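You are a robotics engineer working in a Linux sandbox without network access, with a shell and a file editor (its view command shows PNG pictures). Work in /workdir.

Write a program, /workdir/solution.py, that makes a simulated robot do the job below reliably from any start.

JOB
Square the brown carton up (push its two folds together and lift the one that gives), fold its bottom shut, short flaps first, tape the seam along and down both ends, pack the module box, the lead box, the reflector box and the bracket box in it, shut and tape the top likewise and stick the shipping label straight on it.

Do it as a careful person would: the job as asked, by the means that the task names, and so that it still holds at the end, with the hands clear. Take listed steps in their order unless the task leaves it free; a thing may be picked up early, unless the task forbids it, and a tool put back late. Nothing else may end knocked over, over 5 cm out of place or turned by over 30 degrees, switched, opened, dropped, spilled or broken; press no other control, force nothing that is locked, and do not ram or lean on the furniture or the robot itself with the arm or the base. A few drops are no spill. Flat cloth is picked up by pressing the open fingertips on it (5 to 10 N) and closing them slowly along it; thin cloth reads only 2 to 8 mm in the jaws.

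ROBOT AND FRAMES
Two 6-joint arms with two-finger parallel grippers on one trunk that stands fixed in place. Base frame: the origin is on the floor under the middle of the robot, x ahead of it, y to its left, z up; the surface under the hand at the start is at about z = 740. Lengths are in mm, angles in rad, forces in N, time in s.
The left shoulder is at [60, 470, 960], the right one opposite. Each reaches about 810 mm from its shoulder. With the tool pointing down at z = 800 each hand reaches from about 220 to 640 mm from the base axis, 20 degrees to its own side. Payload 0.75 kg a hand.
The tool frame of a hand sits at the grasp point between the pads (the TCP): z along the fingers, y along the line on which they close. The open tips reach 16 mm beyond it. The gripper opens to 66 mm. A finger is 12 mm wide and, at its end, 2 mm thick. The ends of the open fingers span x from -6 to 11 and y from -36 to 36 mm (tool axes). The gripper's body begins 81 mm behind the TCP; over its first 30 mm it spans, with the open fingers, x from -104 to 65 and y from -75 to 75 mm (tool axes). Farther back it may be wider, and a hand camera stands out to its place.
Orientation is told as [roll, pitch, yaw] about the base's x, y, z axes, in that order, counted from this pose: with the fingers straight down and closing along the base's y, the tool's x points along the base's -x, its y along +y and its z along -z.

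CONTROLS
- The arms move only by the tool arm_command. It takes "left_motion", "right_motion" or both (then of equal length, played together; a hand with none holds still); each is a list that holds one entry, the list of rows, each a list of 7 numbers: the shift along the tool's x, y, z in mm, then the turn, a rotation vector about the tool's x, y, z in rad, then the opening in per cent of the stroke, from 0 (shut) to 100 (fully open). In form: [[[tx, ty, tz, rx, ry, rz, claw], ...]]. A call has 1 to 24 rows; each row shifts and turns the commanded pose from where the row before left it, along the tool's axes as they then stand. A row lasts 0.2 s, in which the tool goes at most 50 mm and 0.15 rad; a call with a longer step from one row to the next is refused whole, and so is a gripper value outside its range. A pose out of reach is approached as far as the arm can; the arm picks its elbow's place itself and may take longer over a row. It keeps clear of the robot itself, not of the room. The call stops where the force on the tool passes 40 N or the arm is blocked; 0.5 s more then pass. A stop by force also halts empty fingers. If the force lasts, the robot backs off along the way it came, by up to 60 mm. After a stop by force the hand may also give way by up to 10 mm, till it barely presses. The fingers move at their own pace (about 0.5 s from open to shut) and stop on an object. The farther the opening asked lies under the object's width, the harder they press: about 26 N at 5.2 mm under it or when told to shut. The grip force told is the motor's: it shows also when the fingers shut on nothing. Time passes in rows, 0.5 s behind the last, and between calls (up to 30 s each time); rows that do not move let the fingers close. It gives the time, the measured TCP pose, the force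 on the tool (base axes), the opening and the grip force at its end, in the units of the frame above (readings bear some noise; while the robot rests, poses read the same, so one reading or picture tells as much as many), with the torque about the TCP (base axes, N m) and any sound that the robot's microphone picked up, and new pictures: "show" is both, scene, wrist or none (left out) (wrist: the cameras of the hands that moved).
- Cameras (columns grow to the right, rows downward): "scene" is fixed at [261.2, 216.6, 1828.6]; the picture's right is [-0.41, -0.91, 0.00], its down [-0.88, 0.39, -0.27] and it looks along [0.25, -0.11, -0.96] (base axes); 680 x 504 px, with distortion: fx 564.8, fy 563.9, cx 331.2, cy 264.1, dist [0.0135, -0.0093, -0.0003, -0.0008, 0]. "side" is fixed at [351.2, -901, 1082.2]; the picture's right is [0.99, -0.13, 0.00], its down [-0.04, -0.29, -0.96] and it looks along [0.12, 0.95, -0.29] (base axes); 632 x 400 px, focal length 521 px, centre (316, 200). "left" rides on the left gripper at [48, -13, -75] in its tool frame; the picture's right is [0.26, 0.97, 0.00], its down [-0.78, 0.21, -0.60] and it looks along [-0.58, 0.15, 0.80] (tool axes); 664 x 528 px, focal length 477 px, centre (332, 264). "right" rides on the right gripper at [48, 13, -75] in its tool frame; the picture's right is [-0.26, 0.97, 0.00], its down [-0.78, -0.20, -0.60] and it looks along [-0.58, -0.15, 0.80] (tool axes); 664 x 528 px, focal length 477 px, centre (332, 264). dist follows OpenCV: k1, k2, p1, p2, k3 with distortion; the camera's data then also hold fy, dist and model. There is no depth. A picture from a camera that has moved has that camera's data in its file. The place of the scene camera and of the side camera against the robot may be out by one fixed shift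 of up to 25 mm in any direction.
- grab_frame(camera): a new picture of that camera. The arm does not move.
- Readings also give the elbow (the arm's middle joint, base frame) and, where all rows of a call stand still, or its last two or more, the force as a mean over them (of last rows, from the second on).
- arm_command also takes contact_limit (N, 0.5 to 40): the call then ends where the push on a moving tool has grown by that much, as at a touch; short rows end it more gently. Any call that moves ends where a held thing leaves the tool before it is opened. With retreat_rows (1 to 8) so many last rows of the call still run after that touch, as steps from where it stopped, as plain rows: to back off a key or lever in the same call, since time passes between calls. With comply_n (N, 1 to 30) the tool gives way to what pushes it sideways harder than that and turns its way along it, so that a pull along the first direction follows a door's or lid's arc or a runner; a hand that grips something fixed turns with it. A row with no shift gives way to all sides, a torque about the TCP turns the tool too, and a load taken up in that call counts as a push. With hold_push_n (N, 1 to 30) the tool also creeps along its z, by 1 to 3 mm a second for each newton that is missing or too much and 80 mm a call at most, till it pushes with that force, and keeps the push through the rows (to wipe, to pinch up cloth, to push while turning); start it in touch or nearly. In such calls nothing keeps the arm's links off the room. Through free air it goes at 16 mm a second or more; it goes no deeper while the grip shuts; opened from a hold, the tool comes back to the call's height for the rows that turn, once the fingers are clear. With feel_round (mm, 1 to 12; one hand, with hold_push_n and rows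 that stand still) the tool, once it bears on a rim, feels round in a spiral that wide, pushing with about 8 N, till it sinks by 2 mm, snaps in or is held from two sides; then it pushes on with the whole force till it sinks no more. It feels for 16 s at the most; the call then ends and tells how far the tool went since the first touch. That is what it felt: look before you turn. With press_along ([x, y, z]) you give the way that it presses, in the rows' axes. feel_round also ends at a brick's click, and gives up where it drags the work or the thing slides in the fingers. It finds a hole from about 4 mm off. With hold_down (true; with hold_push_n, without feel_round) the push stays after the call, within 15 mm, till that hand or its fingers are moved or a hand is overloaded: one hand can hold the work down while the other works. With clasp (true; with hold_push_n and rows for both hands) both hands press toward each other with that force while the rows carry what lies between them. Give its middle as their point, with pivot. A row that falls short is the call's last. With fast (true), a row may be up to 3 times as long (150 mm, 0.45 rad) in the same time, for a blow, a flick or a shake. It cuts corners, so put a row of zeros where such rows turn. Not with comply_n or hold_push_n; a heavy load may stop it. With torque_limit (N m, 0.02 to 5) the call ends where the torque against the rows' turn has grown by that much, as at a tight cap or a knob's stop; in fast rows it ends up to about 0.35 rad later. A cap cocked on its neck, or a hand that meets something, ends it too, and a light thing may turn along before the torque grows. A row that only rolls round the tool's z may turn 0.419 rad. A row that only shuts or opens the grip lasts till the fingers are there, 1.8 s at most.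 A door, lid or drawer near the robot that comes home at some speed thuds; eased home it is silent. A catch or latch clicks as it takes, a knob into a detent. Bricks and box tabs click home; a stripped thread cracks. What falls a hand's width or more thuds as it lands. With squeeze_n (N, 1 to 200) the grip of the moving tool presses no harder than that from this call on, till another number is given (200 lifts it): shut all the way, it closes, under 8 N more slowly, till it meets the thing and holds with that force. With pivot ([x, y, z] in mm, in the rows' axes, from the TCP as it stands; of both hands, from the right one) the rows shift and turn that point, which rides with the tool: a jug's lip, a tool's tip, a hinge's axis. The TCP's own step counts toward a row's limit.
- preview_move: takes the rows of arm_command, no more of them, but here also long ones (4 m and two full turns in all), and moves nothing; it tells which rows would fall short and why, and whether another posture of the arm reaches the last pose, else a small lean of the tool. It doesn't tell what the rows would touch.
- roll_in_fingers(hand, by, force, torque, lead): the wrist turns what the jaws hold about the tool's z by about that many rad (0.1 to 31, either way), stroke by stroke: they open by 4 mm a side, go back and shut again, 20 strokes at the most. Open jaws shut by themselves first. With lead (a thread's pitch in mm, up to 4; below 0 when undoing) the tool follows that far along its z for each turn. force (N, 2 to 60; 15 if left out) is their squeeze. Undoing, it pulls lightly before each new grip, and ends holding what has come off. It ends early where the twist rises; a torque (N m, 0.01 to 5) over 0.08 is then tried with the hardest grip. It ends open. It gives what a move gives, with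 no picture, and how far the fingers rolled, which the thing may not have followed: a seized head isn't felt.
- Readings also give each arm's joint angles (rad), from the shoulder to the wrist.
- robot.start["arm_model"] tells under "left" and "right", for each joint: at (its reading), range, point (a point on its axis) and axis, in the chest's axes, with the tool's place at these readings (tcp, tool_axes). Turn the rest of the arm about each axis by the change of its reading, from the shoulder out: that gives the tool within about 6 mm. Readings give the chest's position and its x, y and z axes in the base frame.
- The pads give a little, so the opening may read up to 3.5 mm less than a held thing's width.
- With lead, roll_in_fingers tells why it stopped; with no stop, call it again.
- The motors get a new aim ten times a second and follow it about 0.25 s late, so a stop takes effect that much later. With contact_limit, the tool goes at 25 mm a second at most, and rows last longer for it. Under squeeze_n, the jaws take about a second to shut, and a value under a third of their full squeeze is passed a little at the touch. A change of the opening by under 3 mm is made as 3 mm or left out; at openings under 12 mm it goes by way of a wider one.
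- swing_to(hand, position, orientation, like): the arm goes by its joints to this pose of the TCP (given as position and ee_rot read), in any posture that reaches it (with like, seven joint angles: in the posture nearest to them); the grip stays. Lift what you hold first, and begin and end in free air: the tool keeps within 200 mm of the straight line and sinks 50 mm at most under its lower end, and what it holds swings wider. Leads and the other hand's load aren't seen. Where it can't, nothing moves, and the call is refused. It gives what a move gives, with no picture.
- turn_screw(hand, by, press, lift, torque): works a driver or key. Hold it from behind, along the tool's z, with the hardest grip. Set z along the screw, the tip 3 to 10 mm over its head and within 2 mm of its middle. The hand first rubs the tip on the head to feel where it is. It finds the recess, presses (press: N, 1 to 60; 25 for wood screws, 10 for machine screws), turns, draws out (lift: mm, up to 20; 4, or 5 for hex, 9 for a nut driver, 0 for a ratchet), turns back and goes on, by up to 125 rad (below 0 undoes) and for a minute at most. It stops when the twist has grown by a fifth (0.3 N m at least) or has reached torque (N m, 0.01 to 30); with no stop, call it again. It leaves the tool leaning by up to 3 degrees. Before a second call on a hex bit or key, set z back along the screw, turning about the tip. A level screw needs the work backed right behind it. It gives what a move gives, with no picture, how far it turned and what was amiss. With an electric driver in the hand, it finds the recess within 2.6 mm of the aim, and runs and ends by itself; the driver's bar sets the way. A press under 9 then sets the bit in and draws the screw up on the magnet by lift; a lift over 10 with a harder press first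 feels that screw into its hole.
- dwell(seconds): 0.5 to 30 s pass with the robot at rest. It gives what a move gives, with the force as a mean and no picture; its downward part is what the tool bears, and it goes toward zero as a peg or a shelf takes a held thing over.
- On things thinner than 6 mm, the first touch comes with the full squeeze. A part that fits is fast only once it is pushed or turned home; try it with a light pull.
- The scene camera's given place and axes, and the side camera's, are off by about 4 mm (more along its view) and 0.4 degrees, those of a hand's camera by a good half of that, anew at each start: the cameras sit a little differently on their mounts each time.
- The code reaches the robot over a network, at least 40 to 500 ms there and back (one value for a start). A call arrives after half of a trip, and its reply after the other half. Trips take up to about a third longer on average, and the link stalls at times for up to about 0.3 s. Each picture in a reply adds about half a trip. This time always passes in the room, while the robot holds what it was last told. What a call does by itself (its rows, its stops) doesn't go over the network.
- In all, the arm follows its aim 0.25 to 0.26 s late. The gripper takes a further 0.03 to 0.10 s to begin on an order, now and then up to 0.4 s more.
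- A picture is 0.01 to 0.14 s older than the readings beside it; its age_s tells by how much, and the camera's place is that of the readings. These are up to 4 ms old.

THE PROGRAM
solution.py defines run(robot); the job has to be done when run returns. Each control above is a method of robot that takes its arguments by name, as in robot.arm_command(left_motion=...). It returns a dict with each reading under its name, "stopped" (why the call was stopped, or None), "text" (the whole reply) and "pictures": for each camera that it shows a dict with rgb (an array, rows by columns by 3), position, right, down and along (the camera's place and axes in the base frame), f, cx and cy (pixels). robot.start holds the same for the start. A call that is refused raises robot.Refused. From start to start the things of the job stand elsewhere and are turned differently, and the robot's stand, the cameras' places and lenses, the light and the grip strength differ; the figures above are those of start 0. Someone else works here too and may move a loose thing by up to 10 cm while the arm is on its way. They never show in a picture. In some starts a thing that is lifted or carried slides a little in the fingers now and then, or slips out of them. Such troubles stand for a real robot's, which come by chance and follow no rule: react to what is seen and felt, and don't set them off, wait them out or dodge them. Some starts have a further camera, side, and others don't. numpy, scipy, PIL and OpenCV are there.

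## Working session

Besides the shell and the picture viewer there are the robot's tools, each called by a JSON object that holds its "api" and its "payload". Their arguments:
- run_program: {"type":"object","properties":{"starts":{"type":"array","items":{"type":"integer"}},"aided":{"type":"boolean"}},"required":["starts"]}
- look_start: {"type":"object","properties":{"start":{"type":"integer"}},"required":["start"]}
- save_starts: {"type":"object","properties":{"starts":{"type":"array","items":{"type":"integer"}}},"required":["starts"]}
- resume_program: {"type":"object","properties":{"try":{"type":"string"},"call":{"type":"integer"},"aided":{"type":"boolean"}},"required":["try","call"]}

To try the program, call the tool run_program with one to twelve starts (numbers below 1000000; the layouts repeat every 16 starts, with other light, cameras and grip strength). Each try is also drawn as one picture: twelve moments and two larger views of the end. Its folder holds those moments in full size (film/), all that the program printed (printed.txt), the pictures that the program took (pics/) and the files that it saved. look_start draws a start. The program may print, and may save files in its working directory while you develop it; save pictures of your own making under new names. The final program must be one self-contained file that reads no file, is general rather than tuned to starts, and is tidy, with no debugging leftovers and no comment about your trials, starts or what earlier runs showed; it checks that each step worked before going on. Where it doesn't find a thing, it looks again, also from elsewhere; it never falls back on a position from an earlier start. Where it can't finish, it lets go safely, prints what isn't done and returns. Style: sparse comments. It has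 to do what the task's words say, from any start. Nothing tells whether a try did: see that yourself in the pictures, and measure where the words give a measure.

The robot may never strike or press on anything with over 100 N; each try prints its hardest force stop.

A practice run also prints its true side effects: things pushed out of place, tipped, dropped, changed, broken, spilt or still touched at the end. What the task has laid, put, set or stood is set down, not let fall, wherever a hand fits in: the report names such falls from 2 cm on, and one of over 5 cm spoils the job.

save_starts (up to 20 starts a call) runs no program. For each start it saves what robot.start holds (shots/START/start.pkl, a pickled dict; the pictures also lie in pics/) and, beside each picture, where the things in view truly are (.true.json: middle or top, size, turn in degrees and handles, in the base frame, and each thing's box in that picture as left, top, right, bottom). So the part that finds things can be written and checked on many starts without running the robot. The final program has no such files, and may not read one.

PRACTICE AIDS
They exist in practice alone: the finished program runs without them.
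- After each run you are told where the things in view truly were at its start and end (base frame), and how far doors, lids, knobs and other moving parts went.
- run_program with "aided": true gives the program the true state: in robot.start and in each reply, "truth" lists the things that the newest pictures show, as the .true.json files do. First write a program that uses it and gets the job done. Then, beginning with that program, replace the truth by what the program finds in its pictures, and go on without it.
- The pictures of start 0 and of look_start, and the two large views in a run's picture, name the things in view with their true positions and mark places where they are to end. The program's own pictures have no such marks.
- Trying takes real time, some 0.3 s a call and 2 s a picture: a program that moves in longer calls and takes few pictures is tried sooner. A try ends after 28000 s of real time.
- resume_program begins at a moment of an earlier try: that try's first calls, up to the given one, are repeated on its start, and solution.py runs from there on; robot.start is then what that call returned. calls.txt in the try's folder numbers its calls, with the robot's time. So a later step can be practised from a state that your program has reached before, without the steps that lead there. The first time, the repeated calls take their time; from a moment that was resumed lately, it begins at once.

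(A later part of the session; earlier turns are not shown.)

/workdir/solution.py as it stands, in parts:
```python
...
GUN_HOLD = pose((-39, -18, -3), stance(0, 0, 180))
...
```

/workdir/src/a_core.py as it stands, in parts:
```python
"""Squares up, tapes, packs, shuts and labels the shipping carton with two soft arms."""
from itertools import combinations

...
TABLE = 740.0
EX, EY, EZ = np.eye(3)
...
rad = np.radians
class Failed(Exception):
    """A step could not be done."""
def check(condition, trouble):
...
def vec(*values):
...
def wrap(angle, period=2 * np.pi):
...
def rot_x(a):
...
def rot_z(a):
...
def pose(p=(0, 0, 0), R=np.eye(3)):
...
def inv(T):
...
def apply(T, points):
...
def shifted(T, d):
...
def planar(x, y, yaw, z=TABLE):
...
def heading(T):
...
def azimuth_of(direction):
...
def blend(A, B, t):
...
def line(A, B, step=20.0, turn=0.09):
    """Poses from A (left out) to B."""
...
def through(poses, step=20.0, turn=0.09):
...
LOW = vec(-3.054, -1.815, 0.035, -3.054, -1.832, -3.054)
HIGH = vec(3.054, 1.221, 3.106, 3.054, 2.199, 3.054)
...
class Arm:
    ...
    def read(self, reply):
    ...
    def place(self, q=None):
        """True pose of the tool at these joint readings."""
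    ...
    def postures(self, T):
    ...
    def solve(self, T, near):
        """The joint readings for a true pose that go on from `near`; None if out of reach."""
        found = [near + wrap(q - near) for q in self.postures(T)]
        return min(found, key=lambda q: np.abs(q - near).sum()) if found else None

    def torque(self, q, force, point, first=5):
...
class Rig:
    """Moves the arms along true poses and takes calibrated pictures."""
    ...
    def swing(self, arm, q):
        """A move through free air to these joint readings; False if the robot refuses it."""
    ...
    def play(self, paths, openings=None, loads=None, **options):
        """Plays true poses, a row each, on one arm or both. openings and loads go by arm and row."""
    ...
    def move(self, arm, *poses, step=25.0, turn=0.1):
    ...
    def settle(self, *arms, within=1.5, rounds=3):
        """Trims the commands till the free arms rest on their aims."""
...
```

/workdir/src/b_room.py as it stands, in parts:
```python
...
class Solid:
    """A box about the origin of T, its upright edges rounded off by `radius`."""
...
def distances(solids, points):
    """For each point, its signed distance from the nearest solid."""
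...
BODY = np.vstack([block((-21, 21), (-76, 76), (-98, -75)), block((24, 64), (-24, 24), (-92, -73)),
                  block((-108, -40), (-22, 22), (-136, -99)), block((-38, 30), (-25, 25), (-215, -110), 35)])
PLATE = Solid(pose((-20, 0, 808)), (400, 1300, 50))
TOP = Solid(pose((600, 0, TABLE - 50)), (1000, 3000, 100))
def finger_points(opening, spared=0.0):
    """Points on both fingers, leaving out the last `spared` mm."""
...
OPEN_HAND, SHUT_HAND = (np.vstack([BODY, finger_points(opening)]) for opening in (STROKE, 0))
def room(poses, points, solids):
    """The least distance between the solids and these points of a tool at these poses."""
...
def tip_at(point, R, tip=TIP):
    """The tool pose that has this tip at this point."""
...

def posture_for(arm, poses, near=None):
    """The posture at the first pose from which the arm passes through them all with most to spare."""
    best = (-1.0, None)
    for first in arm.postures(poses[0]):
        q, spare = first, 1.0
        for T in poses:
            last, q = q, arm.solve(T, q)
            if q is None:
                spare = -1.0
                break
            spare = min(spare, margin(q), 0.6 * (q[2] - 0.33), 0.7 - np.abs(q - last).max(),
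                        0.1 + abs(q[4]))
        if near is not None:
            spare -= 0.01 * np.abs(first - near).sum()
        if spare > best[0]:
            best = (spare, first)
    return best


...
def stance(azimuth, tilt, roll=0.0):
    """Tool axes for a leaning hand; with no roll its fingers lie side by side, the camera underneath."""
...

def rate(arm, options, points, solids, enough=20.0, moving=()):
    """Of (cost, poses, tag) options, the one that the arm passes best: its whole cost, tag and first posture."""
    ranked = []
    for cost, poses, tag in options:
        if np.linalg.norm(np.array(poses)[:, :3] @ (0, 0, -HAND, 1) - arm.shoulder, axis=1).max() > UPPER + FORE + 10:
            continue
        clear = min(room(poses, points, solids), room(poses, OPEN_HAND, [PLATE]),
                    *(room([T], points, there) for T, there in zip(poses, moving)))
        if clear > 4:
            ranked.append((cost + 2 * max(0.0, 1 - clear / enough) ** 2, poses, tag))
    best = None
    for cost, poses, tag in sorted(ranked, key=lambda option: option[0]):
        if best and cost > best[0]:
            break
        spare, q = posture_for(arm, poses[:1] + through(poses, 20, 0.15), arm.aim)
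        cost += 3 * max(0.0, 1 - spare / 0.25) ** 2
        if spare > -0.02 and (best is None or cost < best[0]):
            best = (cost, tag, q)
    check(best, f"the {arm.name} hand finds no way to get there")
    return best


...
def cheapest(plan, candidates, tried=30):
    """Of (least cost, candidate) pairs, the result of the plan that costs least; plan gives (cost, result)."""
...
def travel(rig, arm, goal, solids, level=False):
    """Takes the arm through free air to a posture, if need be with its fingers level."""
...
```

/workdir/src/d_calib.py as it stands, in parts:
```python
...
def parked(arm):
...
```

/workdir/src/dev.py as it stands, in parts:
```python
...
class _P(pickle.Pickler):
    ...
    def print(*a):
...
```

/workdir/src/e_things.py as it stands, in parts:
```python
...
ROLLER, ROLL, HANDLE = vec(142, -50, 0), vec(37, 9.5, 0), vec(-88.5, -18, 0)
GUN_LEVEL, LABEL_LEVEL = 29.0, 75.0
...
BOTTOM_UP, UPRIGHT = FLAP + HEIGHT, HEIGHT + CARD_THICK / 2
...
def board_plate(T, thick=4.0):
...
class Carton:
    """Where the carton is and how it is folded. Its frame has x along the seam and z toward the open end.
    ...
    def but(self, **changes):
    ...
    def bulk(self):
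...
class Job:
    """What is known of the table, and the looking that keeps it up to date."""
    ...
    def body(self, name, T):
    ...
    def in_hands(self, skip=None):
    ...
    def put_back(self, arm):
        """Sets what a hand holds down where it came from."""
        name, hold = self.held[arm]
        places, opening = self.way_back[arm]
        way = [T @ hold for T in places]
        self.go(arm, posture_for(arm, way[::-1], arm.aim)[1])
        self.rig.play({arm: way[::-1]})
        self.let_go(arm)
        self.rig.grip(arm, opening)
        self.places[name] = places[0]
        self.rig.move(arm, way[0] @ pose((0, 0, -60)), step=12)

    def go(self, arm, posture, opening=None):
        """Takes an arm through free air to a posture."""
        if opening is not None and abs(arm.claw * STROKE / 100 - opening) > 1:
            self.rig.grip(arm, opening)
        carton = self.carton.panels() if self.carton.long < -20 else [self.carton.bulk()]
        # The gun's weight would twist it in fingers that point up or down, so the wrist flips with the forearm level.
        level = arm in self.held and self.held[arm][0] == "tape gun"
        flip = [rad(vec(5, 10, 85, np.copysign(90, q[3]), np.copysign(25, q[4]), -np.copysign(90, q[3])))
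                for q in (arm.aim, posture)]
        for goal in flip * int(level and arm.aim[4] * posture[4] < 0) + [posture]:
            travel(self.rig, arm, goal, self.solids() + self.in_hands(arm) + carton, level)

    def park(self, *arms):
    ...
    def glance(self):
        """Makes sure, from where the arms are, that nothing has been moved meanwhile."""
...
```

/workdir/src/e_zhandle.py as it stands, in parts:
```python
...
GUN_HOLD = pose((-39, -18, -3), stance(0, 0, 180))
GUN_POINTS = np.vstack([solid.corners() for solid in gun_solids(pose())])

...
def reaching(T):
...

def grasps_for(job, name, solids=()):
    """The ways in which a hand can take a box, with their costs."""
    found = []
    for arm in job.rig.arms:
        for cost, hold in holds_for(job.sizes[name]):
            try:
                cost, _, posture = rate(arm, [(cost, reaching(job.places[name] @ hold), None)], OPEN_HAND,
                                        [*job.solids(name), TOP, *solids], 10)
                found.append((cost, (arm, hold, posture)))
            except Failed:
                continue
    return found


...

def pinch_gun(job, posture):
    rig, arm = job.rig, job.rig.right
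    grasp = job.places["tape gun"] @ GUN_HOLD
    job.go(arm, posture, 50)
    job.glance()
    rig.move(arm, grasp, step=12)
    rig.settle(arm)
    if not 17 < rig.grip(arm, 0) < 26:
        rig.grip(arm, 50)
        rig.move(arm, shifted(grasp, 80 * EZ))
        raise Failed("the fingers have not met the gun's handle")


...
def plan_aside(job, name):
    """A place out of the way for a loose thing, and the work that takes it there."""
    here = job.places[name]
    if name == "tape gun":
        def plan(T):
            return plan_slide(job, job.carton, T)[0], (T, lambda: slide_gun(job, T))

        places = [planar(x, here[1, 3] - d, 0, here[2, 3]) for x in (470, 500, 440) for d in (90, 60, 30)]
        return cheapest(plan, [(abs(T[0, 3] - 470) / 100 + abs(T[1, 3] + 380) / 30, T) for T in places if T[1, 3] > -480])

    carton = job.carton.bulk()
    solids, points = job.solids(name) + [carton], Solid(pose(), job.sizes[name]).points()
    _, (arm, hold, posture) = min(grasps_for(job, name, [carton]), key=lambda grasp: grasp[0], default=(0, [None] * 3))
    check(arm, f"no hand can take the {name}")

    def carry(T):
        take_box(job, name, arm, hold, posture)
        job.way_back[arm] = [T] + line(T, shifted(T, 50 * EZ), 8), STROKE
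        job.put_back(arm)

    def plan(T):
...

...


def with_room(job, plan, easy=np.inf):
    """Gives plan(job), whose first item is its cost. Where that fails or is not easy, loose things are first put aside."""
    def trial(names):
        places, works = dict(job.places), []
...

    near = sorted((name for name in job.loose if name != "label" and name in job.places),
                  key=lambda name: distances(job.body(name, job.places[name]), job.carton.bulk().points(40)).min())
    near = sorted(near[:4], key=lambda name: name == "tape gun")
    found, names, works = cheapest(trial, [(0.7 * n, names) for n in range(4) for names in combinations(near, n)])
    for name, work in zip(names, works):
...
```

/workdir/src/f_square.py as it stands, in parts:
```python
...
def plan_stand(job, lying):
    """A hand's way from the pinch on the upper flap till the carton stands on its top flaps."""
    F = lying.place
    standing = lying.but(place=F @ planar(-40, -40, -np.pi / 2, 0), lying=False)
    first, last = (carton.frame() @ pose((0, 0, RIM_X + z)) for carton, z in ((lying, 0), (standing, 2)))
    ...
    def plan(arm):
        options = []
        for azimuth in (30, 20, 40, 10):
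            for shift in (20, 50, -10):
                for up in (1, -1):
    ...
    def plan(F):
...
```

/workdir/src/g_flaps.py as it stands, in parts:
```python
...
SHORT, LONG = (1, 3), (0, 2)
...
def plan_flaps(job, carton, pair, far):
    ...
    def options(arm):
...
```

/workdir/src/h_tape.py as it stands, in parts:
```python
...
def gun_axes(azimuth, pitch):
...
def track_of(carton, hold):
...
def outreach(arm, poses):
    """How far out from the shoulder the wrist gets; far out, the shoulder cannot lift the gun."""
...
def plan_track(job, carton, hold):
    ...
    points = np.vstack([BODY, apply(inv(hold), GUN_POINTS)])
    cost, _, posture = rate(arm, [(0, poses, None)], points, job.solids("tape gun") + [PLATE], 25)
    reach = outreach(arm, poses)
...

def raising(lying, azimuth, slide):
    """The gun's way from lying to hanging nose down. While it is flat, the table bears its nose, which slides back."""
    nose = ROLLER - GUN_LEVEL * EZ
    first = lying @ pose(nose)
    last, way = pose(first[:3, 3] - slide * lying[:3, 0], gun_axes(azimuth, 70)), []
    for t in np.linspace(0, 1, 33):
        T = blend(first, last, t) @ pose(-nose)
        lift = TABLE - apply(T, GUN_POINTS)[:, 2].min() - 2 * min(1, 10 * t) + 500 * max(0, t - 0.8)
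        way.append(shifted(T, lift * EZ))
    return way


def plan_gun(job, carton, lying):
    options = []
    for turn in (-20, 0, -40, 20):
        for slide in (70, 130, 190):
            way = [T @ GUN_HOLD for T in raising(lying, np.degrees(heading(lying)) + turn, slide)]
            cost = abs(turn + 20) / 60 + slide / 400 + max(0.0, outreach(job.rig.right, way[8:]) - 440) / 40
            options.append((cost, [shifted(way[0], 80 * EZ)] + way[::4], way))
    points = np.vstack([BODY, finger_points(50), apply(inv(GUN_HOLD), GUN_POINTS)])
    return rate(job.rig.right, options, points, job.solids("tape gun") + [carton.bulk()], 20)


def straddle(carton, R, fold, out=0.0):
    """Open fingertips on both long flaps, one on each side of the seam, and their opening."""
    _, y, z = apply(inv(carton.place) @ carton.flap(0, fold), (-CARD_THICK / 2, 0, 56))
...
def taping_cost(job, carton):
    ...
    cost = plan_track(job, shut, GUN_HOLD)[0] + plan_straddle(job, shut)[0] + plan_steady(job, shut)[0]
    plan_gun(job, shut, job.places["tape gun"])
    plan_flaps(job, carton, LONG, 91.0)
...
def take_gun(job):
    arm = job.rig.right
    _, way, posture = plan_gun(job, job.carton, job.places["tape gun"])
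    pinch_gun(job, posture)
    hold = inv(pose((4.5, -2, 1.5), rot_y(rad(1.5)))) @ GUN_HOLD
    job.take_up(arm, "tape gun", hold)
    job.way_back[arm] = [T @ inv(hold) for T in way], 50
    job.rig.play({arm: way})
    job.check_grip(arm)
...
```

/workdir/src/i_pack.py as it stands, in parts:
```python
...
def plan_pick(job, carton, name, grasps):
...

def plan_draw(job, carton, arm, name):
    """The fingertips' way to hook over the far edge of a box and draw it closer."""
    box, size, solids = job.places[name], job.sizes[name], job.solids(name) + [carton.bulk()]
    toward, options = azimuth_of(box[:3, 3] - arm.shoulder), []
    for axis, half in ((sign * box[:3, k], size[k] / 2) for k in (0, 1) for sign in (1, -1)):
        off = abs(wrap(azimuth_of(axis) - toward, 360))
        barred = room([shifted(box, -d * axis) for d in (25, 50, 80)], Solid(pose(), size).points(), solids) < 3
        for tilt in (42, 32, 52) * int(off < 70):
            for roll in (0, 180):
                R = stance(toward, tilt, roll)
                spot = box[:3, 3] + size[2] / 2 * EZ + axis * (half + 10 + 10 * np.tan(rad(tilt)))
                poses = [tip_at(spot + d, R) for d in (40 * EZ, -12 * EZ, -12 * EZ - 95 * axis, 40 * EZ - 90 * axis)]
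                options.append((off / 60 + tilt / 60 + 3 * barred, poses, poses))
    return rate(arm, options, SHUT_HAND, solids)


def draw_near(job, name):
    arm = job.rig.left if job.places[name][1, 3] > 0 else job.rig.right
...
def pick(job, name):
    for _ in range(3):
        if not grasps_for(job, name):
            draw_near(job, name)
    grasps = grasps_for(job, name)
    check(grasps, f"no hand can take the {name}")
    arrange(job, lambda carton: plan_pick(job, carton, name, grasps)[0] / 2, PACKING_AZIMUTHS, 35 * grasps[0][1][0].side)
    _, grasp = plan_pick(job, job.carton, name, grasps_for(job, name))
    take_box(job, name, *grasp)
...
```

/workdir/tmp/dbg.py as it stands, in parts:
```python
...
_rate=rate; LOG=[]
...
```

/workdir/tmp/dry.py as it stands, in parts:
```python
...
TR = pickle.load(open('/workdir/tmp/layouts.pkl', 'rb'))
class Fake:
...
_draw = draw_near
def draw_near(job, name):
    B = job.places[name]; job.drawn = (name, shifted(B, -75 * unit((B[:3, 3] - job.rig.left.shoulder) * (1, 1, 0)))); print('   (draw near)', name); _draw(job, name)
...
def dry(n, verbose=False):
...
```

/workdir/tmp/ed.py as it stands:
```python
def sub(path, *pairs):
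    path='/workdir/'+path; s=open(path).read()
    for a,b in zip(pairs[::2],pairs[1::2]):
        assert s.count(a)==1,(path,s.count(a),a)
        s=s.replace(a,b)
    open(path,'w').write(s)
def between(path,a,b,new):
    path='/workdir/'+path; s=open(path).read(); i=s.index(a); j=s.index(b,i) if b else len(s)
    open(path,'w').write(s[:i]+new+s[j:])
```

```bash
cd /workdir; sleep 45; cat tmp/d1.txt | tail -8; cat > tmp/t.py <<'E'
exec(open('/workdir/tmp/dry.py').read().split("if __name__")[0])
def setup(n):
    global RIG, JOB
    robot = Fake(n % 16); RIG = Rig(robot); JOB = job = Job(RIG); L = TR[n]
    job.edge, job.board, job.carton = L['edge'], planar(*L['board']), Carton(planar(*L['carton']), angle=2.0, lying=True)
    job.places = {k: v.copy() for k, v in L['places'].items()}; job.feeder = job.places['label']
    for a in RIG.arms: RIG.swing(a, parked(a))
    return job
def c(f,*a):
    try: r=f(*a); return f'{r[0]:.1f}'+(r[1].name[0] if f is plan_stand else '')
    except Failed: return ' - '
if __name__=='__main__':
  job=setup(1); job.places={}; job.feeder=None
  for yaw in (-10,0,10):
    print('yaw',yaw)
    for x in (456,470,485):
      print(x, '  '.join(f"{y}:"+' '.join(c(f,*a) for f,a in ((plan_pin,(job,F)),(plan_lift,(job,F)),(plan_stand,(job,job.carton.but(place=F,angle=46))))) for y in (-90,-40,10,60,110,160) for F in [planar(x,y,rad(yaw))]))
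E
python3 tmp/t.py
```

```text
   (draw near) bracket box
   (aside) bracket box [ 390. -520.   10.]
   (slide gun) [ 490. -178.    4.]
3 ok 640 calls [399.  62.] az -40 103 th 90 short 88 long 90 {'mod': array([ 0., 44.]), 'lea': array([  0., -36.]), 'ref': array([  0., -30.]), 'bra': array([  0., -30.])}
   (draw near) lead box
4 FAILED 12 pack ('lead box',) the left hand finds no way to get there ['pack:121', 'pick:108', 'draw_near:41', 'draw_near:97', 'arrange:208', 'with_room:138', 'cheapest:147', 'cheapest:140', 'trial:130', 'search:200', 'cheapest:147', 'cheapest:140', 'plan:187', '<lambda>:97', 'plan_draw:92', 'rate:125', 'check:22'] [403.  38.] az -10 103 th 90 short 0 long -50
   (aside) lead box [390. 600. -24.]
5 ok 576 calls [363.  14.] az -28 103 th 90 short 88 long 90 {'mod': array([ 0., 44.]), 'lea': array([  0., -36.]), 'ref': array([  0., -30.]), 'bra': array([  0., -30.])}
yaw -10
456 -90: -  -0.1  -   -40: -  -0.1  -   10: -  -0.1  -   60: -  -0.1  -   110: -  -0.1 3.2l  160: -  -0.1 4.2l
470 -90:0.9 -0.1 1.6r  -40:-0.2 -0.1 1.6r  10:-0.2 -0.1 1.1r  60:-0.2 -0.1 1.0r  110:-0.2 -0.1 1.1r  160:-0.2 -0.1 0.7r
485 -90:1.2 -0.1 0.5r  -40:-0.2 -0.1 0.3r  10:-0.2 -0.1 0.3r  60:-0.2 -0.1 0.0r  110:-0.2 -0.1 0.1r  160:-0.2 -0.1 0.6r
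yaw 0
456 -90: -  -0.1 1.3r  -40: -  -0.1 1.3r  10: -  -0.1 0.9r  60: -  -0.1 1.2l  110: -  -0.1 1.2l  160: -  -0.1 0.8l
470 -90:4.0 -0.1 0.6r  -40:0.9 -0.1 0.5r  10:-0.2 -0.1 0.7r  60:-0.2 -0.1 1.0r  110:-0.2 -0.1 1.3l  160:-0.2 -0.1 0.4l
485 -90: -  -0.1 0.7r  -40:1.0 -0.1 0.7r  10:-0.2 -0.1 0.9r  60:-0.2 -0.1 1.6r  110:-0.2 -0.1 2.3l  160:-0.2 -0.1 0.8l
yaw 10
456 -90: -  -0.1 0.5r  -40:3.4 -0.1 1.3r  10:1.0 -0.1 1.0l  60:0.1 -0.1 0.5l  110:0.1 -0.1 0.0l  160:0.1 -0.1 0.2l
470 -90: -  -0.1 0.4r  -40:3.5 -0.1 1.2r  10:0.9 -0.1 1.1l  60:-0.2 -0.1 0.5l  110:-0.2 -0.1 0.0l  160:-0.2 -0.1 0.3l
485 -90: -  -0.1 0.4r  -40:3.9 -0.1 1.0r  10:1.0 -0.1 1.6l  60:-0.2 -0.1 1.0l  110:-0.2 -0.1 0.1l  160:-0.2 -0.1 0.6l
```

```bash
cd /workdir; cat > tmp/t2.py <<'E'
__name__='x'; exec(open('/workdir/tmp/t.py').read())
job=setup(8); job.carton=job.carton.but(place=planar(468,-60,rad(-6)),angle=45.)
cost,arm,st,poses,q=plan_stand(job,job.carton); print(cost,arm.name)
for step,turn in ((20,.15),(15,.08)):
    qq=q; rows=[]
    for T in through(poses,step,turn):
        qq=arm.solve(T,qq); rows.append(np.degrees(qq).round().astype(int).tolist())
    print(*rows[::len(rows)//12],sep='\n'); print()
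E
python3 tmp/t2.py; python3 tmp/dbg.py 7 1; python3 tmp/dbg.py 4 1
```

```text
1.043741021936368 right
[59, 31, 152, -156, 83, -81]
[55, 32, 145, -159, 78, -83]
[54, 21, 147, -160, 68, -85]
[53, 11, 146, -159, 57, -88]
[50, 1, 143, -159, 39, -88]
[47, -5, 139, -159, 23, -86]
[43, -7, 133, -163, 8, -79]
[36, -6, 120, -145, -17, -91]
[30, 1, 108, -143, -36, -86]
[25, 12, 96, -140, -51, -82]
[23, 18, 92, -138, -57, -81]
[20, 14, 91, -139, -61, -80]

[59, 30, 152, -155, 83, -81]
[57, 31, 148, -158, 80, -83]
[55, 28, 146, -159, 75, -84]
[54, 21, 147, -160, 68, -85]
[53, 15, 147, -159, 61, -87]
[51, 6, 145, -159, 48, -88]
[48, -2, 141, -159, 31, -87]
[45, -6, 136, -160, 15, -84]
[41, -7, 130, -199, 2, -42]
[38, -7, 123, -143, -11, -95]
[34, -4, 117, -145, -22, -90]
[31, -1, 111, -144, -31, -87]
[29, 4, 105, -142, -40, -85]
[26, 9, 99, -141, -47, -83]
[24, 15, 94, -139, -54, -81]
[22, 16, 92, -138, -58, -80]
[20, 14, 91, -139, -62, -80]

   (aside) lead box [ 360.  560. -130.]
7 FAILED 4 make_square () the right hand finds no way to get there ['make_square:301', 'squeeze:285', 'choose:130', 'rate:5', 'rate:125', 'check:22'] [432.  56.] az -84 177 th 57 short 0 long 0
right 4 options
    cost 0.00 solid 5/11 at [ 522. -296.  769.] pose 7 d 50 plate 219 moving 999 spare -1.00
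    cost 0.25 solid 5/11 at [ 522. -296.  769.] pose 0 d 94 plate 219 moving 999 spare -1.00
    cost 0.50 solid 5/11 at [ 522. -296.  769.] pose 7 d 77 plate 219 moving 999 spare -1.00
    cost 0.75 solid 5/11 at [ 522. -296.  769.] pose 0 d 111 plate 219 moving 999 spare -1.00
   (draw near) lead box
4 FAILED 12 pack ('lead box',) the left hand finds no way to get there ['pack:121', 'pick:108', 'draw_near:41', 'draw_near:97', 'arrange:208', 'with_room:138', 'cheapest:147', 'cheapest:140', 'trial:130', 'search:200', 'cheapest:147', 'cheapest:140', 'plan:187', '<lambda>:97', 'plan_draw:92', 'rate:5', 'rate:125', 'check:22'] [403.  38.] az -10 103 th 90 short 0 long -50
left 6 options
    cost 0.96 solid 9/10 at [403. 110. 827.] pose 2 d -33 plate 269 moving 999 spare -0.31
    cost 1.12 solid 9/10 at [403. 110. 827.] pose 2 d -34 plate 263 moving 999 spare -0.23
    cost 1.12 solid 9/10 at [403. 110. 827.] pose 2 d -35 plate 254 moving 999 spare -0.10
    cost 0.96 solid 9/10 at [403. 110. 827.] pose 2 d -36 plate 287 moving 999 spare -0.11
```

```bash
cd /workdir; python3 - <<'E'
exec(open('/workdir/tmp/ed.py').read())
sub('src/a_core.py','''        return min(found, key=lambda q: np.abs(q - near).sum()) if found else None
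''','''        if not found:
            return None
        q = min(found, key=lambda q: np.abs(q - near).sum())
        # At the wrist's dead point the forearm need not roll.
        roll = (q[3] - near[3]) * (abs(q[4]) < 0.05)
        return q + (0, 0, 0, -roll, q[4] * (np.cos(roll) - 1), roll)
''')
sub('src/b_room.py','0.1 + abs(q[4]))','0.09 + abs(q[4]) * (q[4] * last[4] > 0))')
sub('src/f_square.py','standing = lying.but(place=F @ planar(-40, -40, -np.pi / 2, 0), lying=False)','standing = lying.but(place=planar(max(420, job.edge + 110), F[1, 3] - 40, rad(-91)), lying=False)',
 'for azimuth in (30, 20, 40, 10):\n            for shift','for azimuth in (30, 20, 40, 10, 0):\n            for shift')
sub('src/i_pack.py','''        for tilt in (42, 32, 52) * int(off < 70):
            for roll in (0, 180):
                R = stance(toward, tilt, roll)
                spot = box[:3, 3] + size[2] / 2 * EZ + axis * (half + 10 + 10 * np.tan(rad(tilt)))
                poses = [tip_at(spot + d, R) for d in (40 * EZ, -12 * EZ, -12 * EZ - 95 * axis, 40 * EZ - 90 * axis)]
                options.append((off / 60 + tilt / 60 + 3 * barred, poses, poses))
''','''        for tilt, turn, roll in product((42, 32, 52), (0, 25, -25, 45, -45), (0, 180)):
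            if off < 70 and abs(wrap(azimuth_of(axis) - toward - turn, 360)) < 70:
                R = stance(toward + turn, tilt, roll)
                spot = box[:3, 3] + size[2] / 2 * EZ + axis * (half + 10 + 10 * np.tan(rad(tilt)))
                poses = [tip_at(spot + d, R) for d in (40 * EZ, -12 * EZ, -12 * EZ - 95 * axis, 40 * EZ - 90 * axis)]
                options.append((off / 60 + tilt / 60 + abs(turn) / 90 + 3 * barred, poses, poses))
''','''    for _ in range(3):
        if not grasps_for(job, name):
            draw_near(job, name)
    grasps = grasps_for(job, name)
    check(grasps, f"no hand can take the {name}")
''','''    def plan(job):
        grasps = grasps_for(job, name, job.solids(name))
        check(grasps, f"no hand can take the {name}")
        return min(cost for cost, _ in grasps), grasps

    for _ in range(3):
        if not grasps_for(job, name, board_plate(job.board, 120.0)):
            draw_near(job, name)
    _, grasps = with_room(job, plan, 1.5, name)
''','plan_pick(job, job.carton, name, grasps_for(job, name))','plan_pick(job, job.carton, name, plan(job)[1])')
sub('src/a_core.py','import combinations','import combinations, product')
sub('src/e_zhandle.py','def grasps_for(job, name, solids=()):','def grasps_for(job, name, solids):','''                cost, _, posture = rate(arm, [(cost, reaching(job.places[name] @ hold), None)], OPEN_HAND,
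                                        [*job.solids(name), TOP, *solids], 10)''','''                cost, _, posture = rate(arm, [(cost, reaching(job.places[name] @ hold), None)], OPEN_HAND, solids + [TOP], 10)''',
'''    carton = job.carton.bulk()
    solids, points = job.solids(name) + [carton], Solid(pose(), job.sizes[name]).points()
    _, (arm, hold, posture) = min(grasps_for(job, name, [carton]), key=lambda grasp: grasp[0], default=(0, [None] * 3))
    check(arm, f"no hand can take the {name}")
''','''    solids, points = job.solids(name) + [job.carton.bulk()], Solid(pose(), job.sizes[name]).points()
    arm, hold, posture = cheapest(lambda grasp: (0, grasp), grasps_for(job, name, solids))
''','def with_room(job, plan, easy=np.inf):','def with_room(job, plan, easy=np.inf, about=None):',
'''"""Gives plan(job), whose first item is its cost. Where that fails or is not easy, loose things are first put aside."""''',
'''"""Gives plan(job), whose first item is its cost. Where that fails or is not easy, things near the carton,
    or near the thing that it is about, are first put aside."""''',
'''    near = sorted((name for name in job.loose if name != "label" and name in job.places),
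                  key=lambda name: distances(job.body(name, job.places[name]), job.carton.bulk().points(40)).min())
''','''    middle = job.body(about, job.places[about])[0] if about else job.carton.bulk()
    near = sorted((name for name in job.loose if name in job.places and name not in ("label", about)),
                  key=lambda name: distances(job.body(name, job.places[name]), middle.points(40)).min())
''')
E
(python3 tmp/dry.py 3 4 > tmp/d1.txt 2>&1 &) ; time python3 tmp/dry.py 7 8 10 > tmp/d2.txt 2>&1; sleep 10; cat tmp/d1.txt tmp/d2.txt
```

```text
   (slide gun) [ 470. -268.    0.]
3 FAILED 14 pack ('bracket box',) no hand can take the bracket box ['pack:125', 'pick:114', 'with_room:137', 'cheapest:147', 'cheapest:140', 'trial:128', 'plan:108', 'check:22'] [399.  38.] az -10 103 th 90 short 0 long -50
   (draw near) lead box
4 FAILED 12 pack ('lead box',) the left hand finds no way to get there ['pack:125', 'pick:113', 'draw_near:41', 'draw_near:97', 'arrange:208', 'with_room:137', 'cheapest:147', 'cheapest:140', 'trial:128', 'search:200', 'cheapest:147', 'cheapest:140', 'plan:187', '<lambda>:97', 'plan_draw:92', 'rate:125', 'check:22'] [403.  38.] az -10 103 th 90 short 0 long -50
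   (aside) lead box [ 360.  560. -130.]
7 ok 555 calls [381. -10.] az -28 103 th 90 short 88 long 90 {'mod': array([ 0., 44.]), 'lea': array([  0., -36.]), 'ref': array([  0., -30.]), 'bra': array([  0., -30.])}
8 FAILED 6 fold_long_flaps () the gun's way is barred ['fold_long_flaps:100', 'arrange:208', 'with_room:137', 'cheapest:147', 'cheapest:140', 'trial:126', 'plan_aside:99', 'cheapest:147', 'cheapest:140', 'plan:96', 'plan_slide:77', 'check:22'] [391. -10.] az -55 177 th 90 short 88 long 0
10 FAILED 2 open_flat () the gun's way is barred ['open_flat:224', 'slide_flat:132', 'with_room:137', 'cheapest:147', 'cheapest:140', 'trial:126', 'plan_aside:99', 'cheapest:147', 'cheapest:140', 'plan:96', 'plan_slide:77', 'check:22'] [440.  -4.] az 13 lying th 2 short 0 long 0
real	1m40.449s
user	1m37.955s
sys	0m2.088s
```

```bash
cd /workdir; cat > tmp/t2.py <<'E'
__name__='x'; exec(open('/workdir/tmp/t.py').read())
def why(options, arm, points, solids):
    for cost,poses,tag in options:
        d=[room(poses,points,[s]) for s in solids]; k=int(np.argmin(d))
        print(f'  cost {cost:.2f} solid {k} d {d[k]:.0f} spare {posture_for(arm, poses[:1]+through(poses,20,.15))[0]:.2f}')
LOG=[]; _rate=rate
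def rate(*a): LOG.append(a); return _rate(*a)
job=setup(8); job.carton=Carton(planar(391,-10,rad(-30)),short=90,long=50)
print(c(plan_gun,job,job.carton,job.places['tape gun'])); a=LOG[-1]; why(a[1],a[0],a[2],a[3])
print('track',c(plan_track,job,job.carton,GUN_HOLD),'straddle',c(plan_straddle,job,job.carton),'steady',c(plan_steady,job,job.carton),c(lambda:(plan_flaps(job,job.carton.but(long=0),LONG,91)[1],)))
job=setup(10)
print('10')
for x,y,yaw in ((468,-34,0),(468,-49,-6),(478,-49,-6),(478,-64,-6),(468,-64,0),(456,-19,0)):
    F=planar(x,y,rad(yaw)); cc=job.carton.but(place=F)
    print(x,y,yaw,[round(room([pose()],cc.bulk().points(),[s])) for s in job.solids()],c(plan_pin,job,F),c(plan_lift,job,F),c(plan_stand,job,cc.but(angle=46)),[c(plan_fold_grip,job,arm,(job.carton.place,F)) for arm in RIG.arms])
print([round(room([pose()],job.carton.bulk().points(),[s])) for s in job.solids()], list(job.places))
job=setup(4); job.carton=Carton(planar(385,-120,rad(-15)),UPRIGHT,long=-50)
print(c(plan_draw,job,job.carton,RIG.left,'lead box')); a=LOG[-1]; why(a[1],a[0],a[2],a[3])
E
python3 tmp/t2.py
```

```text
 - 
  cost 0.78 solid 4 d 35 spare -0.06
  cost 0.33 solid 4 d 7 spare -0.08
  cost 0.47 solid 4 d -5 spare -0.09
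  cost 2.77 solid 4 d 35 spare -0.07
  cost 1.65 solid 4 d 17 spare -0.07
  cost 0.81 solid 4 d -2 spare -0.09
  cost 0.51 solid 4 d 32 spare -0.07
  cost 0.66 solid 4 d 6 spare -0.09
  cost 0.81 solid 4 d -5 spare -0.09
  cost 4.90 solid 4 d 35 spare -1.00
  cost 3.66 solid 4 d 30 spare -0.08
  cost 2.45 solid 4 d 2 spare -0.09
track 0.0 straddle 0.0 steady 0.0 -4.0
10
468 -34 0 [15, 205, 222, 127, 212, 72, 30, 92, 136, 76, 70] 0.6  -  0.5r ['0.0', '2.0']
468 -49 -6 [39, 233, 226, 131, 199, 84, 15, 87, 110, 55, 63] 0.1  -  1.3r ['0.0', '1.9']
478 -49 -6 [39, 232, 228, 130, 201, 84, 16, 88, 112, 56, 53] 0.2  -  0.5r ['0.0', '2.0']
478 -64 -6 [54, 246, 243, 145, 186, 95, 1, 73, 97, 42, 51] 0.7  -  0.5r ['0.0', '2.1']
468 -64 0 [45, 235, 252, 157, 182, 91, 0, 63, 106, 46, 69] 1.7  -  0.5r ['0.0', ' - ']
456 -19 0 [1, 191, 206, 112, 227, 66, 45, 107, 151, 90, 81]  -  0.4 1.3r ['0.0', '1.0']
[19, 159, 211, 91, 225, 63, 53, 102, 180, 108, 70] ['module box', 'lead box', 'reflector box', 'bracket box', 'label', 'tape gun']
 - 
  cost 0.96 solid 0 d 5 spare -0.05
  cost 0.96 solid 0 d 3 spare -0.20
  cost 1.24 solid 0 d 35 spare -1.00
  cost 1.24 solid 0 d 36 spare -1.00
  cost 1.24 solid 0 d 2 spare -1.00
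  cost 1.24 solid 0 d -23 spare -1.00
  cost 1.46 solid 9 d 52 spare -1.00
  cost 1.46 solid 9 d 52 spare -1.00
  cost 1.46 solid 0 d -12 spare -1.00
  cost 1.46 solid 0 d -32 spare -1.00
  cost 0.79 solid 0 d 14 spare -1.00
  cost 0.79 solid 0 d 10 spare -1.00
  cost 1.07 solid 0 d 36 spare -1.00
  cost 1.07 solid 0 d 35 spare -1.00
  cost 1.07 solid 0 d 13 spare -1.00
  cost 1.07 solid 0 d -10 spare -1.00
  cost 1.29 solid 9 d 53 spare -1.00
  cost 1.29 solid 9 d 53 spare -1.00
  cost 1.29 solid 0 d 2 spare -1.00
  cost 1.29 solid 0 d -18 spare -1.00
  cost 1.12 solid 0 d 2 spare 0.04
  cost 1.12 solid 0 d -0 spare -0.01
  cost 1.40 solid 0 d 36 spare -0.08
  cost 1.40 solid 0 d 35 spare -0.07
  cost 1.40 solid 0 d -8 spare -0.11
  cost 1.40 solid 0 d -27 spare -0.09
  cost 1.62 solid 9 d 49 spare -1.00
  cost 1.62 solid 9 d 49 spare -1.00
  cost 1.62 solid 0 d -16 spare -1.00
  cost 1.62 solid 0 d -37 spare -1.00
```

```bash
cd /workdir; cat >> tmp/t.py <<'E'
def qs(arm, poses, n=7):
    P=poses[:1]+through(poses,20,.15)
    for q in arm.postures(P[0]):
        rows=[]
        for T in P:
            q=arm.solve(T,q)
            if q is None: break
            rows.append(np.degrees(q).round().astype(int).tolist())
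        print('    ',len(rows),len(P),*rows[::max(1,len(rows)//n)],rows[-1:])
E
cat > tmp/t2.py <<'E'
__name__='x'; exec(open('/workdir/tmp/t.py').read())
LOG=[]; _rate=rate
def rate(*a): LOG.append(a); return _rate(*a)
job=setup(8); job.carton=Carton(planar(391,-10,rad(-30)),short=90,long=50)
print(c(plan_gun,job,job.carton,job.places['tape gun'])); a=LOG[-1]
for k in (0,6): qs(a[0],a[1][k][1],4)
job=setup(4); job.carton=Carton(planar(385,-120,rad(-15)),UPRIGHT,long=-50)
print(c(plan_draw,job,job.carton,RIG.left,'lead box')); a=LOG[-1]
for k in (20,22): qs(a[0],a[1][k][1],4)
print(np.degrees(LOW).round(),np.degrees(HIGH).round())
E
python3 tmp/t2.py
```

```text
 - 
     24 24 [6, 21, 105, 0, 55, -174] [3, 30, 103, 15, 52, -178] [-9, 33, 93, 47, 77, -173] [-20, 35, 91, 74, 91, -159] [[-25, 29, 93, 87, 94, -143]]
     24 24 [6, 21, 105, -180, -55, 6] [3, 30, 103, -165, -52, 2] [-9, 33, 93, -133, -77, 7] [-20, 35, 91, -106, -91, 21] [[-25, 29, 93, -93, -94, 37]]
     24 24 [6, 21, 105, 0, 55, -174] [3, 30, 105, 17, 48, -178] [-8, 29, 103, 58, 65, -177] [-18, 27, 109, 88, 76, -168] [[-22, 18, 113, 102, 77, -152]]
     24 24 [6, 21, 105, -180, -55, 6] [3, 30, 105, -163, -48, 2] [-8, 29, 103, -122, -65, 3] [-18, 27, 109, -92, -76, 12] [[-22, 18, 113, -78, -77, 28]]
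 - 
     12 12 [27, 62, 49, 4, 18, -4] [27, 68, 47, 5, 13, -5] [29, 56, 72, 4, 0, -4] [30, 48, 85, 12, -5, -11] [[30, 44, 84, 20, -1, -19]]
     12 12 [27, 62, 49, -176, -18, 176] [27, 68, 47, -175, -13, 175] [29, 56, 72, -176, 0, 176] [30, 48, 85, -168, 5, 169] [[30, 44, 84, -160, 1, 161]]
     12 12 [34, 68, 36, -43, 36, 57] [34, 75, 33, -46, 34, 61] [36, 60, 64, -71, 27, 91] [38, 52, 77, -81, 27, 103] [[38, 48, 77, -73, 28, 94]]
     12 12 [34, 68, 36, 137, -36, -123] [34, 75, 33, 134, -34, -119] [36, 60, 64, 109, -27, -89] [38, 52, 77, 99, -27, -77] [[38, 48, 77, 107, -28, -86]]
[-175. -104.    2. -175. -105. -175.] [175.  70. 178. 175. 126. 175.]
```

```bash
cd /workdir; cat > tmp/t2.py <<'E'
__name__='x'; exec(open('/workdir/tmp/t.py').read())
job=setup(2); arm=RIG.right
for lvl in (BOTTOM_UP,UPRIGHT):
  for x,y,az in ((381,-10,-28),(399,-58,-36)):
    cc=Carton(planar(x,y,rad(az)),lvl,short=90,long=50); print(lvl,az,np.degrees(plan_track(job,cc,GUN_HOLD)[1]).round()); qs(arm,track_of(cc,GUN_HOLD),4)
_,way,q=plan_gun(job,cc,job.places['tape gun']); print(np.degrees(q).round()); qs(arm,way[:6],5); qs(arm,way,4)
E
python3 tmp/t2.py
```

```text
177.0 -28 [ 24.  23.  85. -68. -41.  72.]
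     77 77 [24, 23, 85, 112, 41, -108] [20, 33, 83, 116, 48, -92] [58, 7, 111, 171, 28, -175] [93, 27, 103, 223, 49, -284] [80, 7, 103, 224, 26, -226] [[80, 7, 103, 224, 26, -226]]
     77 77 [24, 23, 85, -68, -41, 72] [20, 33, 83, -64, -48, 88] [58, 7, 111, -9, -28, 5] [93, 27, 103, 43, -49, -104] [80, 7, 103, 44, -26, -46] [[80, 7, 103, 44, -26, -46]]
177.0 -36 [ 18.  15.  97. -63. -41.  66.]
     77 77 [18, 15, 97, 117, 41, -114] [13, 26, 95, 121, 49, -98] [55, 3, 116, 183, 29, -186] [91, 27, 103, 230, 52, -287] [78, 5, 105, 233, 31, -234] [[78, 5, 105, 233, 31, -234]]
     77 77 [18, 15, 97, -63, -41, 66] [13, 26, 95, -59, -49, 82] [55, 3, 116, 3, -29, -6] [91, 27, 103, 50, -52, -107] [78, 5, 105, 53, -31, -54] [[78, 5, 105, 53, -31, -54]]
102.7 -28 [ 24.  28.  91. -58. -47.  57.]
     77 77 [24, 28, 91, 122, 47, -123] [20, 40, 85, 123, 53, -103] [58, 15, 116, 173, 41, -178] [93, 37, 103, 218, 57, -275] [80, 13, 110, 211, 37, -210] [[80, 13, 110, 211, 37, -210]]
     77 77 [24, 28, 91, -58, -47, 57] [20, 40, 85, -57, -53, 77] [58, 15, 116, -7, -41, 2] [93, 37, 103, 38, -57, -95] [80, 13, 110, 31, -37, -30] [[80, 13, 110, 31, -37, -30]]
102.7 -36 [ 18.  22. 102. -52. -48.  51.]
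     77 77 [18, 22, 102, 128, 48, -129] [13, 34, 97, 128, 55, -110] [55, 11, 122, 182, 43, -185] [91, 37, 103, 225, 59, -278] [78, 11, 112, 219, 40, -217] [[78, 11, 112, 219, 40, -217]]
     77 77 [18, 22, 102, -52, -48, 51] [13, 34, 97, -52, -55, 70] [55, 11, 122, 2, -43, -5] [91, 37, 103, 45, -59, -98] [78, 11, 112, 39, -40, -37] [[78, 11, 112, 39, -40, -37]]Traceback (most recent call last):
  File "/workdir/tmp/t2.py", line 6, in <module>
    _,way,q=plan_gun(job,cc,job.places['tape gun']); print(np.degrees(q).round()); qs(arm,way[:6],5); qs(arm,way,4)
            ~~~~~~~~^^^^^^^^^^^^^^^^^^^^^^^^^^^^^^^
  File "/workdir/src/h_tape.py", line 77, in plan_gun
    return rate(job.rig.right, options, points, job.solids("tape gun") + [carton.bulk()], 20)
  File "/workdir/src/b_room.py", line 125, in rate
    check(best, f"the {arm.name} hand finds no way to get there")
    ~~~~~^^^^^^^^^^^^^^^^^^^^^^^^^^^^^^^^^^^^^^^^^^^^^^^^^^^^^^^^
  File "/workdir/src/a_core.py", line 22, in check
    raise Failed(trouble)
x.Failed: the right hand finds no way to get there
```

```bash
cd /workdir; python3 - <<'E'
exec(open('/workdir/tmp/ed.py').read())
between('src/i_pack.py','def plan_draw','def draw_near','''def plan_draw(job, carton, arm, name):
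    """The fingertips' way to hook over the far edge of a box and draw it closer."""
    box, size, solids = job.places[name], job.sizes[name], job.solids(name) + [carton.bulk()]
    toward, options = azimuth_of(box[:3, 3] - arm.shoulder), []
    for axis, half in ((sign * box[:3, k], size[k] / 2) for k in (0, 1) for sign in (1, -1)):
        off = wrap(azimuth_of(axis) - toward, 360)
        barred = room([shifted(box, -d * axis) for d in (25, 50, 80)], Solid(pose(), size).points(), solids) < 3
        for tilt, turn, aside, roll in product((42, 32, 52), (0, 12, -12, 25, -25, 45, -45), (0, 14), (0, 180)):
            if max(abs(off), abs(off - turn)) < 70:
                spot = box[:3, 3] + size[2] / 2 * EZ + axis * (half + 7 + 9 * np.tan(rad(tilt))) + np.copysign(aside, off) * np.cross(EZ, axis)
                poses = [tip_at(spot + d, stance(toward + turn, tilt, roll))
                         for d in (30 * EZ, -10 * EZ, -10 * EZ - 90 * axis, 40 * EZ - 85 * axis)]
                options.append((abs(off) / 60 + tilt / 60 + abs(turn) / 90 + aside / 50 + 3 * barred, poses, poses))
    return rate(arm, options, SHUT_HAND, solids + [TOP], 12)


''')
between('src/e_zhandle.py','def pinch_gun','    solids, points = job.solids(name) + [job.carton.bulk()], Solid','''def pinch_gun(job, grasp, posture):
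    rig, arm = job.rig, job.rig.right
    job.go(arm, posture, GUN_OPENING)
    job.glance()
    rig.move(arm, grasp @ pose((0, 0, -35)), step=15)
    rig.settle(arm)
    rig.move(arm, grasp, step=7)
    if not 17 < rig.grip(arm, 0) < 28:
        rig.grip(arm, GUN_OPENING)
        rig.move(arm, reaching(grasp)[0])
        raise Failed("the fingers have not met the gun's handle")


def plan_slide(job, carton, target):
    """The right hand's way to slide the gun over the table to this place."""
    here, solids = job.places["tape gun"], job.solids("tape gun") + [carton.bulk()]
    check(room(line(here, target, 15), GUN_POINTS, solids) > min(8.0, room([here], GUN_POINTS, solids) - 2), "the gun's way is barred")
    ways = [reaching(here @ hold)[:2] + reaching(target @ hold)[1::-1] for hold in (GUN_HOLD, GUN_HOLD @ pose(R=rot_z(np.pi)))]
    return rate(job.rig.right, [(0, way, way) for way in ways], np.vstack([BODY, finger_points(GUN_OPENING)]), solids, 10)


def slide_gun(job, target):
    rig, arm = job.rig, job.rig.right
    _, way, posture = plan_slide(job, job.carton, target)
    pinch_gun(job, way[1], posture)
    job.places["tape gun"] = target
    rig.move(arm, way[2], step=6, turn=0.04)
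    rig.grip(arm, GUN_OPENING)
    rig.move(arm, way[3], step=12)


def plan_aside(job, name):
    """A place out of the way for a loose thing, and the work that takes it there."""
    here = job.places[name]
    if name == "tape gun":
        def plan(T):
            check(room([T], GUN_POINTS, job.solids(name)) > 28, "there is no room for the tape gun")
            return plan_slide(job, job.carton, T)[0], (T, lambda: slide_gun(job, T))

        places = [planar(x, here[1, 3] - d, 0, here[2, 3]) for x in (470, 500, 440) for d in (100, 75, 50, 25)]
        return cheapest(plan, [(abs(T[0, 3] - 470) / 100 + abs(T[1, 3] + 450) / 30, T) for T in places if T[1, 3] > -490])

''')
sub('src/e_zhandle.py','GUN_POINTS = ','GUN_OPENING = 46.0\nGUN_POINTS = ','''    near = sorted(near[:4], key=lambda name: name == "tape gun")
    found, names, works = cheapest(trial, [(0.7 * n, names) for n in range(4) for names in combinations(near, n)])''','''    near.sort(key=lambda name: name == "tape gun")
    found, names, works = cheapest(trial, [(0.7 * n, names) for n in range(4) for names in combinations(near, n)])''')
between('src/h_tape.py','def raising','def straddle','''def raising(lying, azimuth, slide):
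    """The gun's way from lying to hanging nose down. While it is flat, the table bears its nose, which slides back."""
    nose = ROLLER - GUN_LEVEL * EZ
    first = lying @ pose(nose)
    last, way = pose(first[:3, 3] - slide * lying[:3, 0], gun_axes(azimuth, 70)), []
    for t in np.linspace(0, 1, 33):
        T = blend(first, last, t) @ pose(-nose)
        lift = TABLE - apply(T, GUN_POINTS)[:, 2].min() - 2 + 500 * max(0, t - 0.8)
        way.append(shifted(T, lift * EZ))
    return way


def plan_gun(job, carton):
    """The right hand's way with the gun. It takes the handle aslant, so that the wrist need not flip afterwards."""
    options, lying, grip = [], job.places["tape gun"], GUN_HOLD[:3, 3]
    for slant, turn, slide in product((11, 15), (-20, 0, -40, 20), (70, 130, 190)):
        first = lying @ pose(grip + EZ, rot_x(rad(slant))) @ pose(-grip)
        way = [T @ GUN_HOLD for T in [first] + raising(first, np.degrees(heading(lying)) + turn, slide)]
        cost = (slant - 11) / 8 + abs(turn + 20) / 60 + slide / 400 + max(0.0, outreach(job.rig.right, way[8:]) - 440) / 40
        options.append((cost, reaching(way[0])[:2] + way[1::4], way))
    points = np.vstack([BODY, finger_points(GUN_OPENING), apply(inv(GUN_HOLD), GUN_POINTS)])
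    return rate(job.rig.right, options, points, job.solids("tape gun") + [carton.bulk()], 20, bend=-1)


''')
sub('src/h_tape.py','plan_gun(job, shut, job.places["tape gun"])','plan_gun(job, shut)','plan_gun(job, job.carton, job.places["tape gun"])\n    pinch_gun(job, posture)','plan_gun(job, job.carton)\n    pinch_gun(job, way[0], posture)','for T in way], 50','for T in way[1:]], GUN_OPENING','job.rig.play({arm: way})','job.rig.play({arm: way[1:]})',
 'job.solids("tape gun") + [PLATE], 25)','job.solids("tape gun") + [PLATE], 25, bend=-1)')
sub('src/b_room.py','def posture_for(arm, poses, near=None):\n    """The posture at the first pose from which the arm passes through them all with most to spare."""','def posture_for(arm, poses, near=None, bend=0):\n    """The posture at the first pose from which the arm passes through them all with most to spare; bend: the wrist\'s sign."""',
 'q, spare = first, 1.0\n','q, spare = first, 1.0 if bend * first[4] >= 0 else -1.0\n','enough=20.0, moving=()):','enough=20.0, moving=(), bend=0):','through(poses, 20, 0.15), arm.aim)','through(poses, 20, 0.15), arm.aim, bend)')
sub('src/e_things.py','''        # The gun's weight would twist it in fingers that point up or down, so the wrist flips with the forearm level.
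        level = arm in self.held and self.held[arm][0] == "tape gun"
        flip = [rad(vec(5, 10, 85, np.copysign(90, q[3]), np.copysign(25, q[4]), -np.copysign(90, q[3])))
                for q in (arm.aim, posture)]
        for goal in flip * int(level and arm.aim[4] * posture[4] < 0) + [posture]:
            travel(self.rig, arm, goal, self.solids() + self.in_hands(arm) + carton, level)
''','''        # The gun's weight would twist it in fingers that point up or down.
        level = arm in self.held and self.held[arm][0] == "tape gun"
        travel(self.rig, arm, posture, self.solids() + self.in_hands(arm) + carton, level)
''','posture_for(arm, way[::-1], arm.aim)[1]','posture_for(arm, way[::-1], arm.aim, -(name == "tape gun"))[1]')
sub('tmp/dbg.py','moving=()):\n    try: return _rate(arm, options, points, solids, enough, moving)','moving=(), bend=0):\n    try: return _rate(arm, options, points, solids, enough, moving, bend)')
E
(python3 tmp/dry.py 3 4 5 0 > tmp/d1.txt 2>&1 &) ; time python3 tmp/dry.py 8 10 2 > tmp/d2.txt 2>&1; sleep 30; cat tmp/d1.txt tmp/d2.txt
```

```text
   (slide gun) [ 470. -253.    0.]
3 FAILED 14 pack ('bracket box',) there is no room for the tape gun ['pack:125', 'pick:114', 'with_room:140', 'cheapest:147', 'cheapest:140', 'trial:129', 'plan_aside:102', 'cheapest:147', 'cheapest:140', 'plan:98', 'check:22'] [399.  38.] az -10 103 th 90 short 0 long -50
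   (draw near) lead box
   (draw near) lead box
   (slide gun) [ 504. -260.    0.]
4 ok 597 calls [385. -34.] az -28 103 th 90 short 88 long 90 {'mod': array([ 0., 44.]), 'lea': array([  0., -36.]), 'ref': array([  0., -30.]), 'bra': array([  0., -30.])}
   (aside) lead box [390. 600. -24.]
   (slide gun) [ 492. -162.   10.]
5 ok 593 calls [399.  62.] az -40 103 th 90 short 88 long 90 {'mod': array([ 0., 44.]), 'lea': array([  0., -36.]), 'ref': array([  0., -30.]), 'bra': array([  0., -30.])}
8 FAILED 12 pack ('lead box',) the left hand finds no way to get there ['pack:125', 'pick:115', 'arrange:208', 'with_room:140', 'cheapest:147', 'cheapest:140', 'trial:131', 'search:200', 'cheapest:147', 'cheapest:140', 'plan:187', '<lambda>:115', 'plan_pick:76', 'cheapest:147', 'cheapest:140', 'plan:73', 'plan_put:37', 'rate:125', 'check:22'] [391.  14.] az -35 103 th 90 short 0 long -50
   (aside) bracket box [ 390. -520.   47.]
   (slide gun) [ 500. -459.    0.]
10 FAILED 14 pack ('bracket box',) there is no room for the tape gun ['pack:125', 'pick:114', 'with_room:140', 'cheapest:147', 'cheapest:140', 'trial:129', 'plan_aside:102', 'cheapest:147', 'cheapest:140', 'plan:98', 'check:22'] [399. -10.] az -15 103 th 90 short 0 long -50
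   (slide gun) [ 517. -215.    0.]
2 ok 554 calls [381. -10.] az -28 103 th 90 short 88 long 90 {'mod': array([ 0., 44.]), 'lea': array([  0., -36.]), 'ref': array([  0., -30.]), 'bra': array([  0., -30.])}
real	0m44.538s
user	0m43.129s
sys	0m0.970s
```

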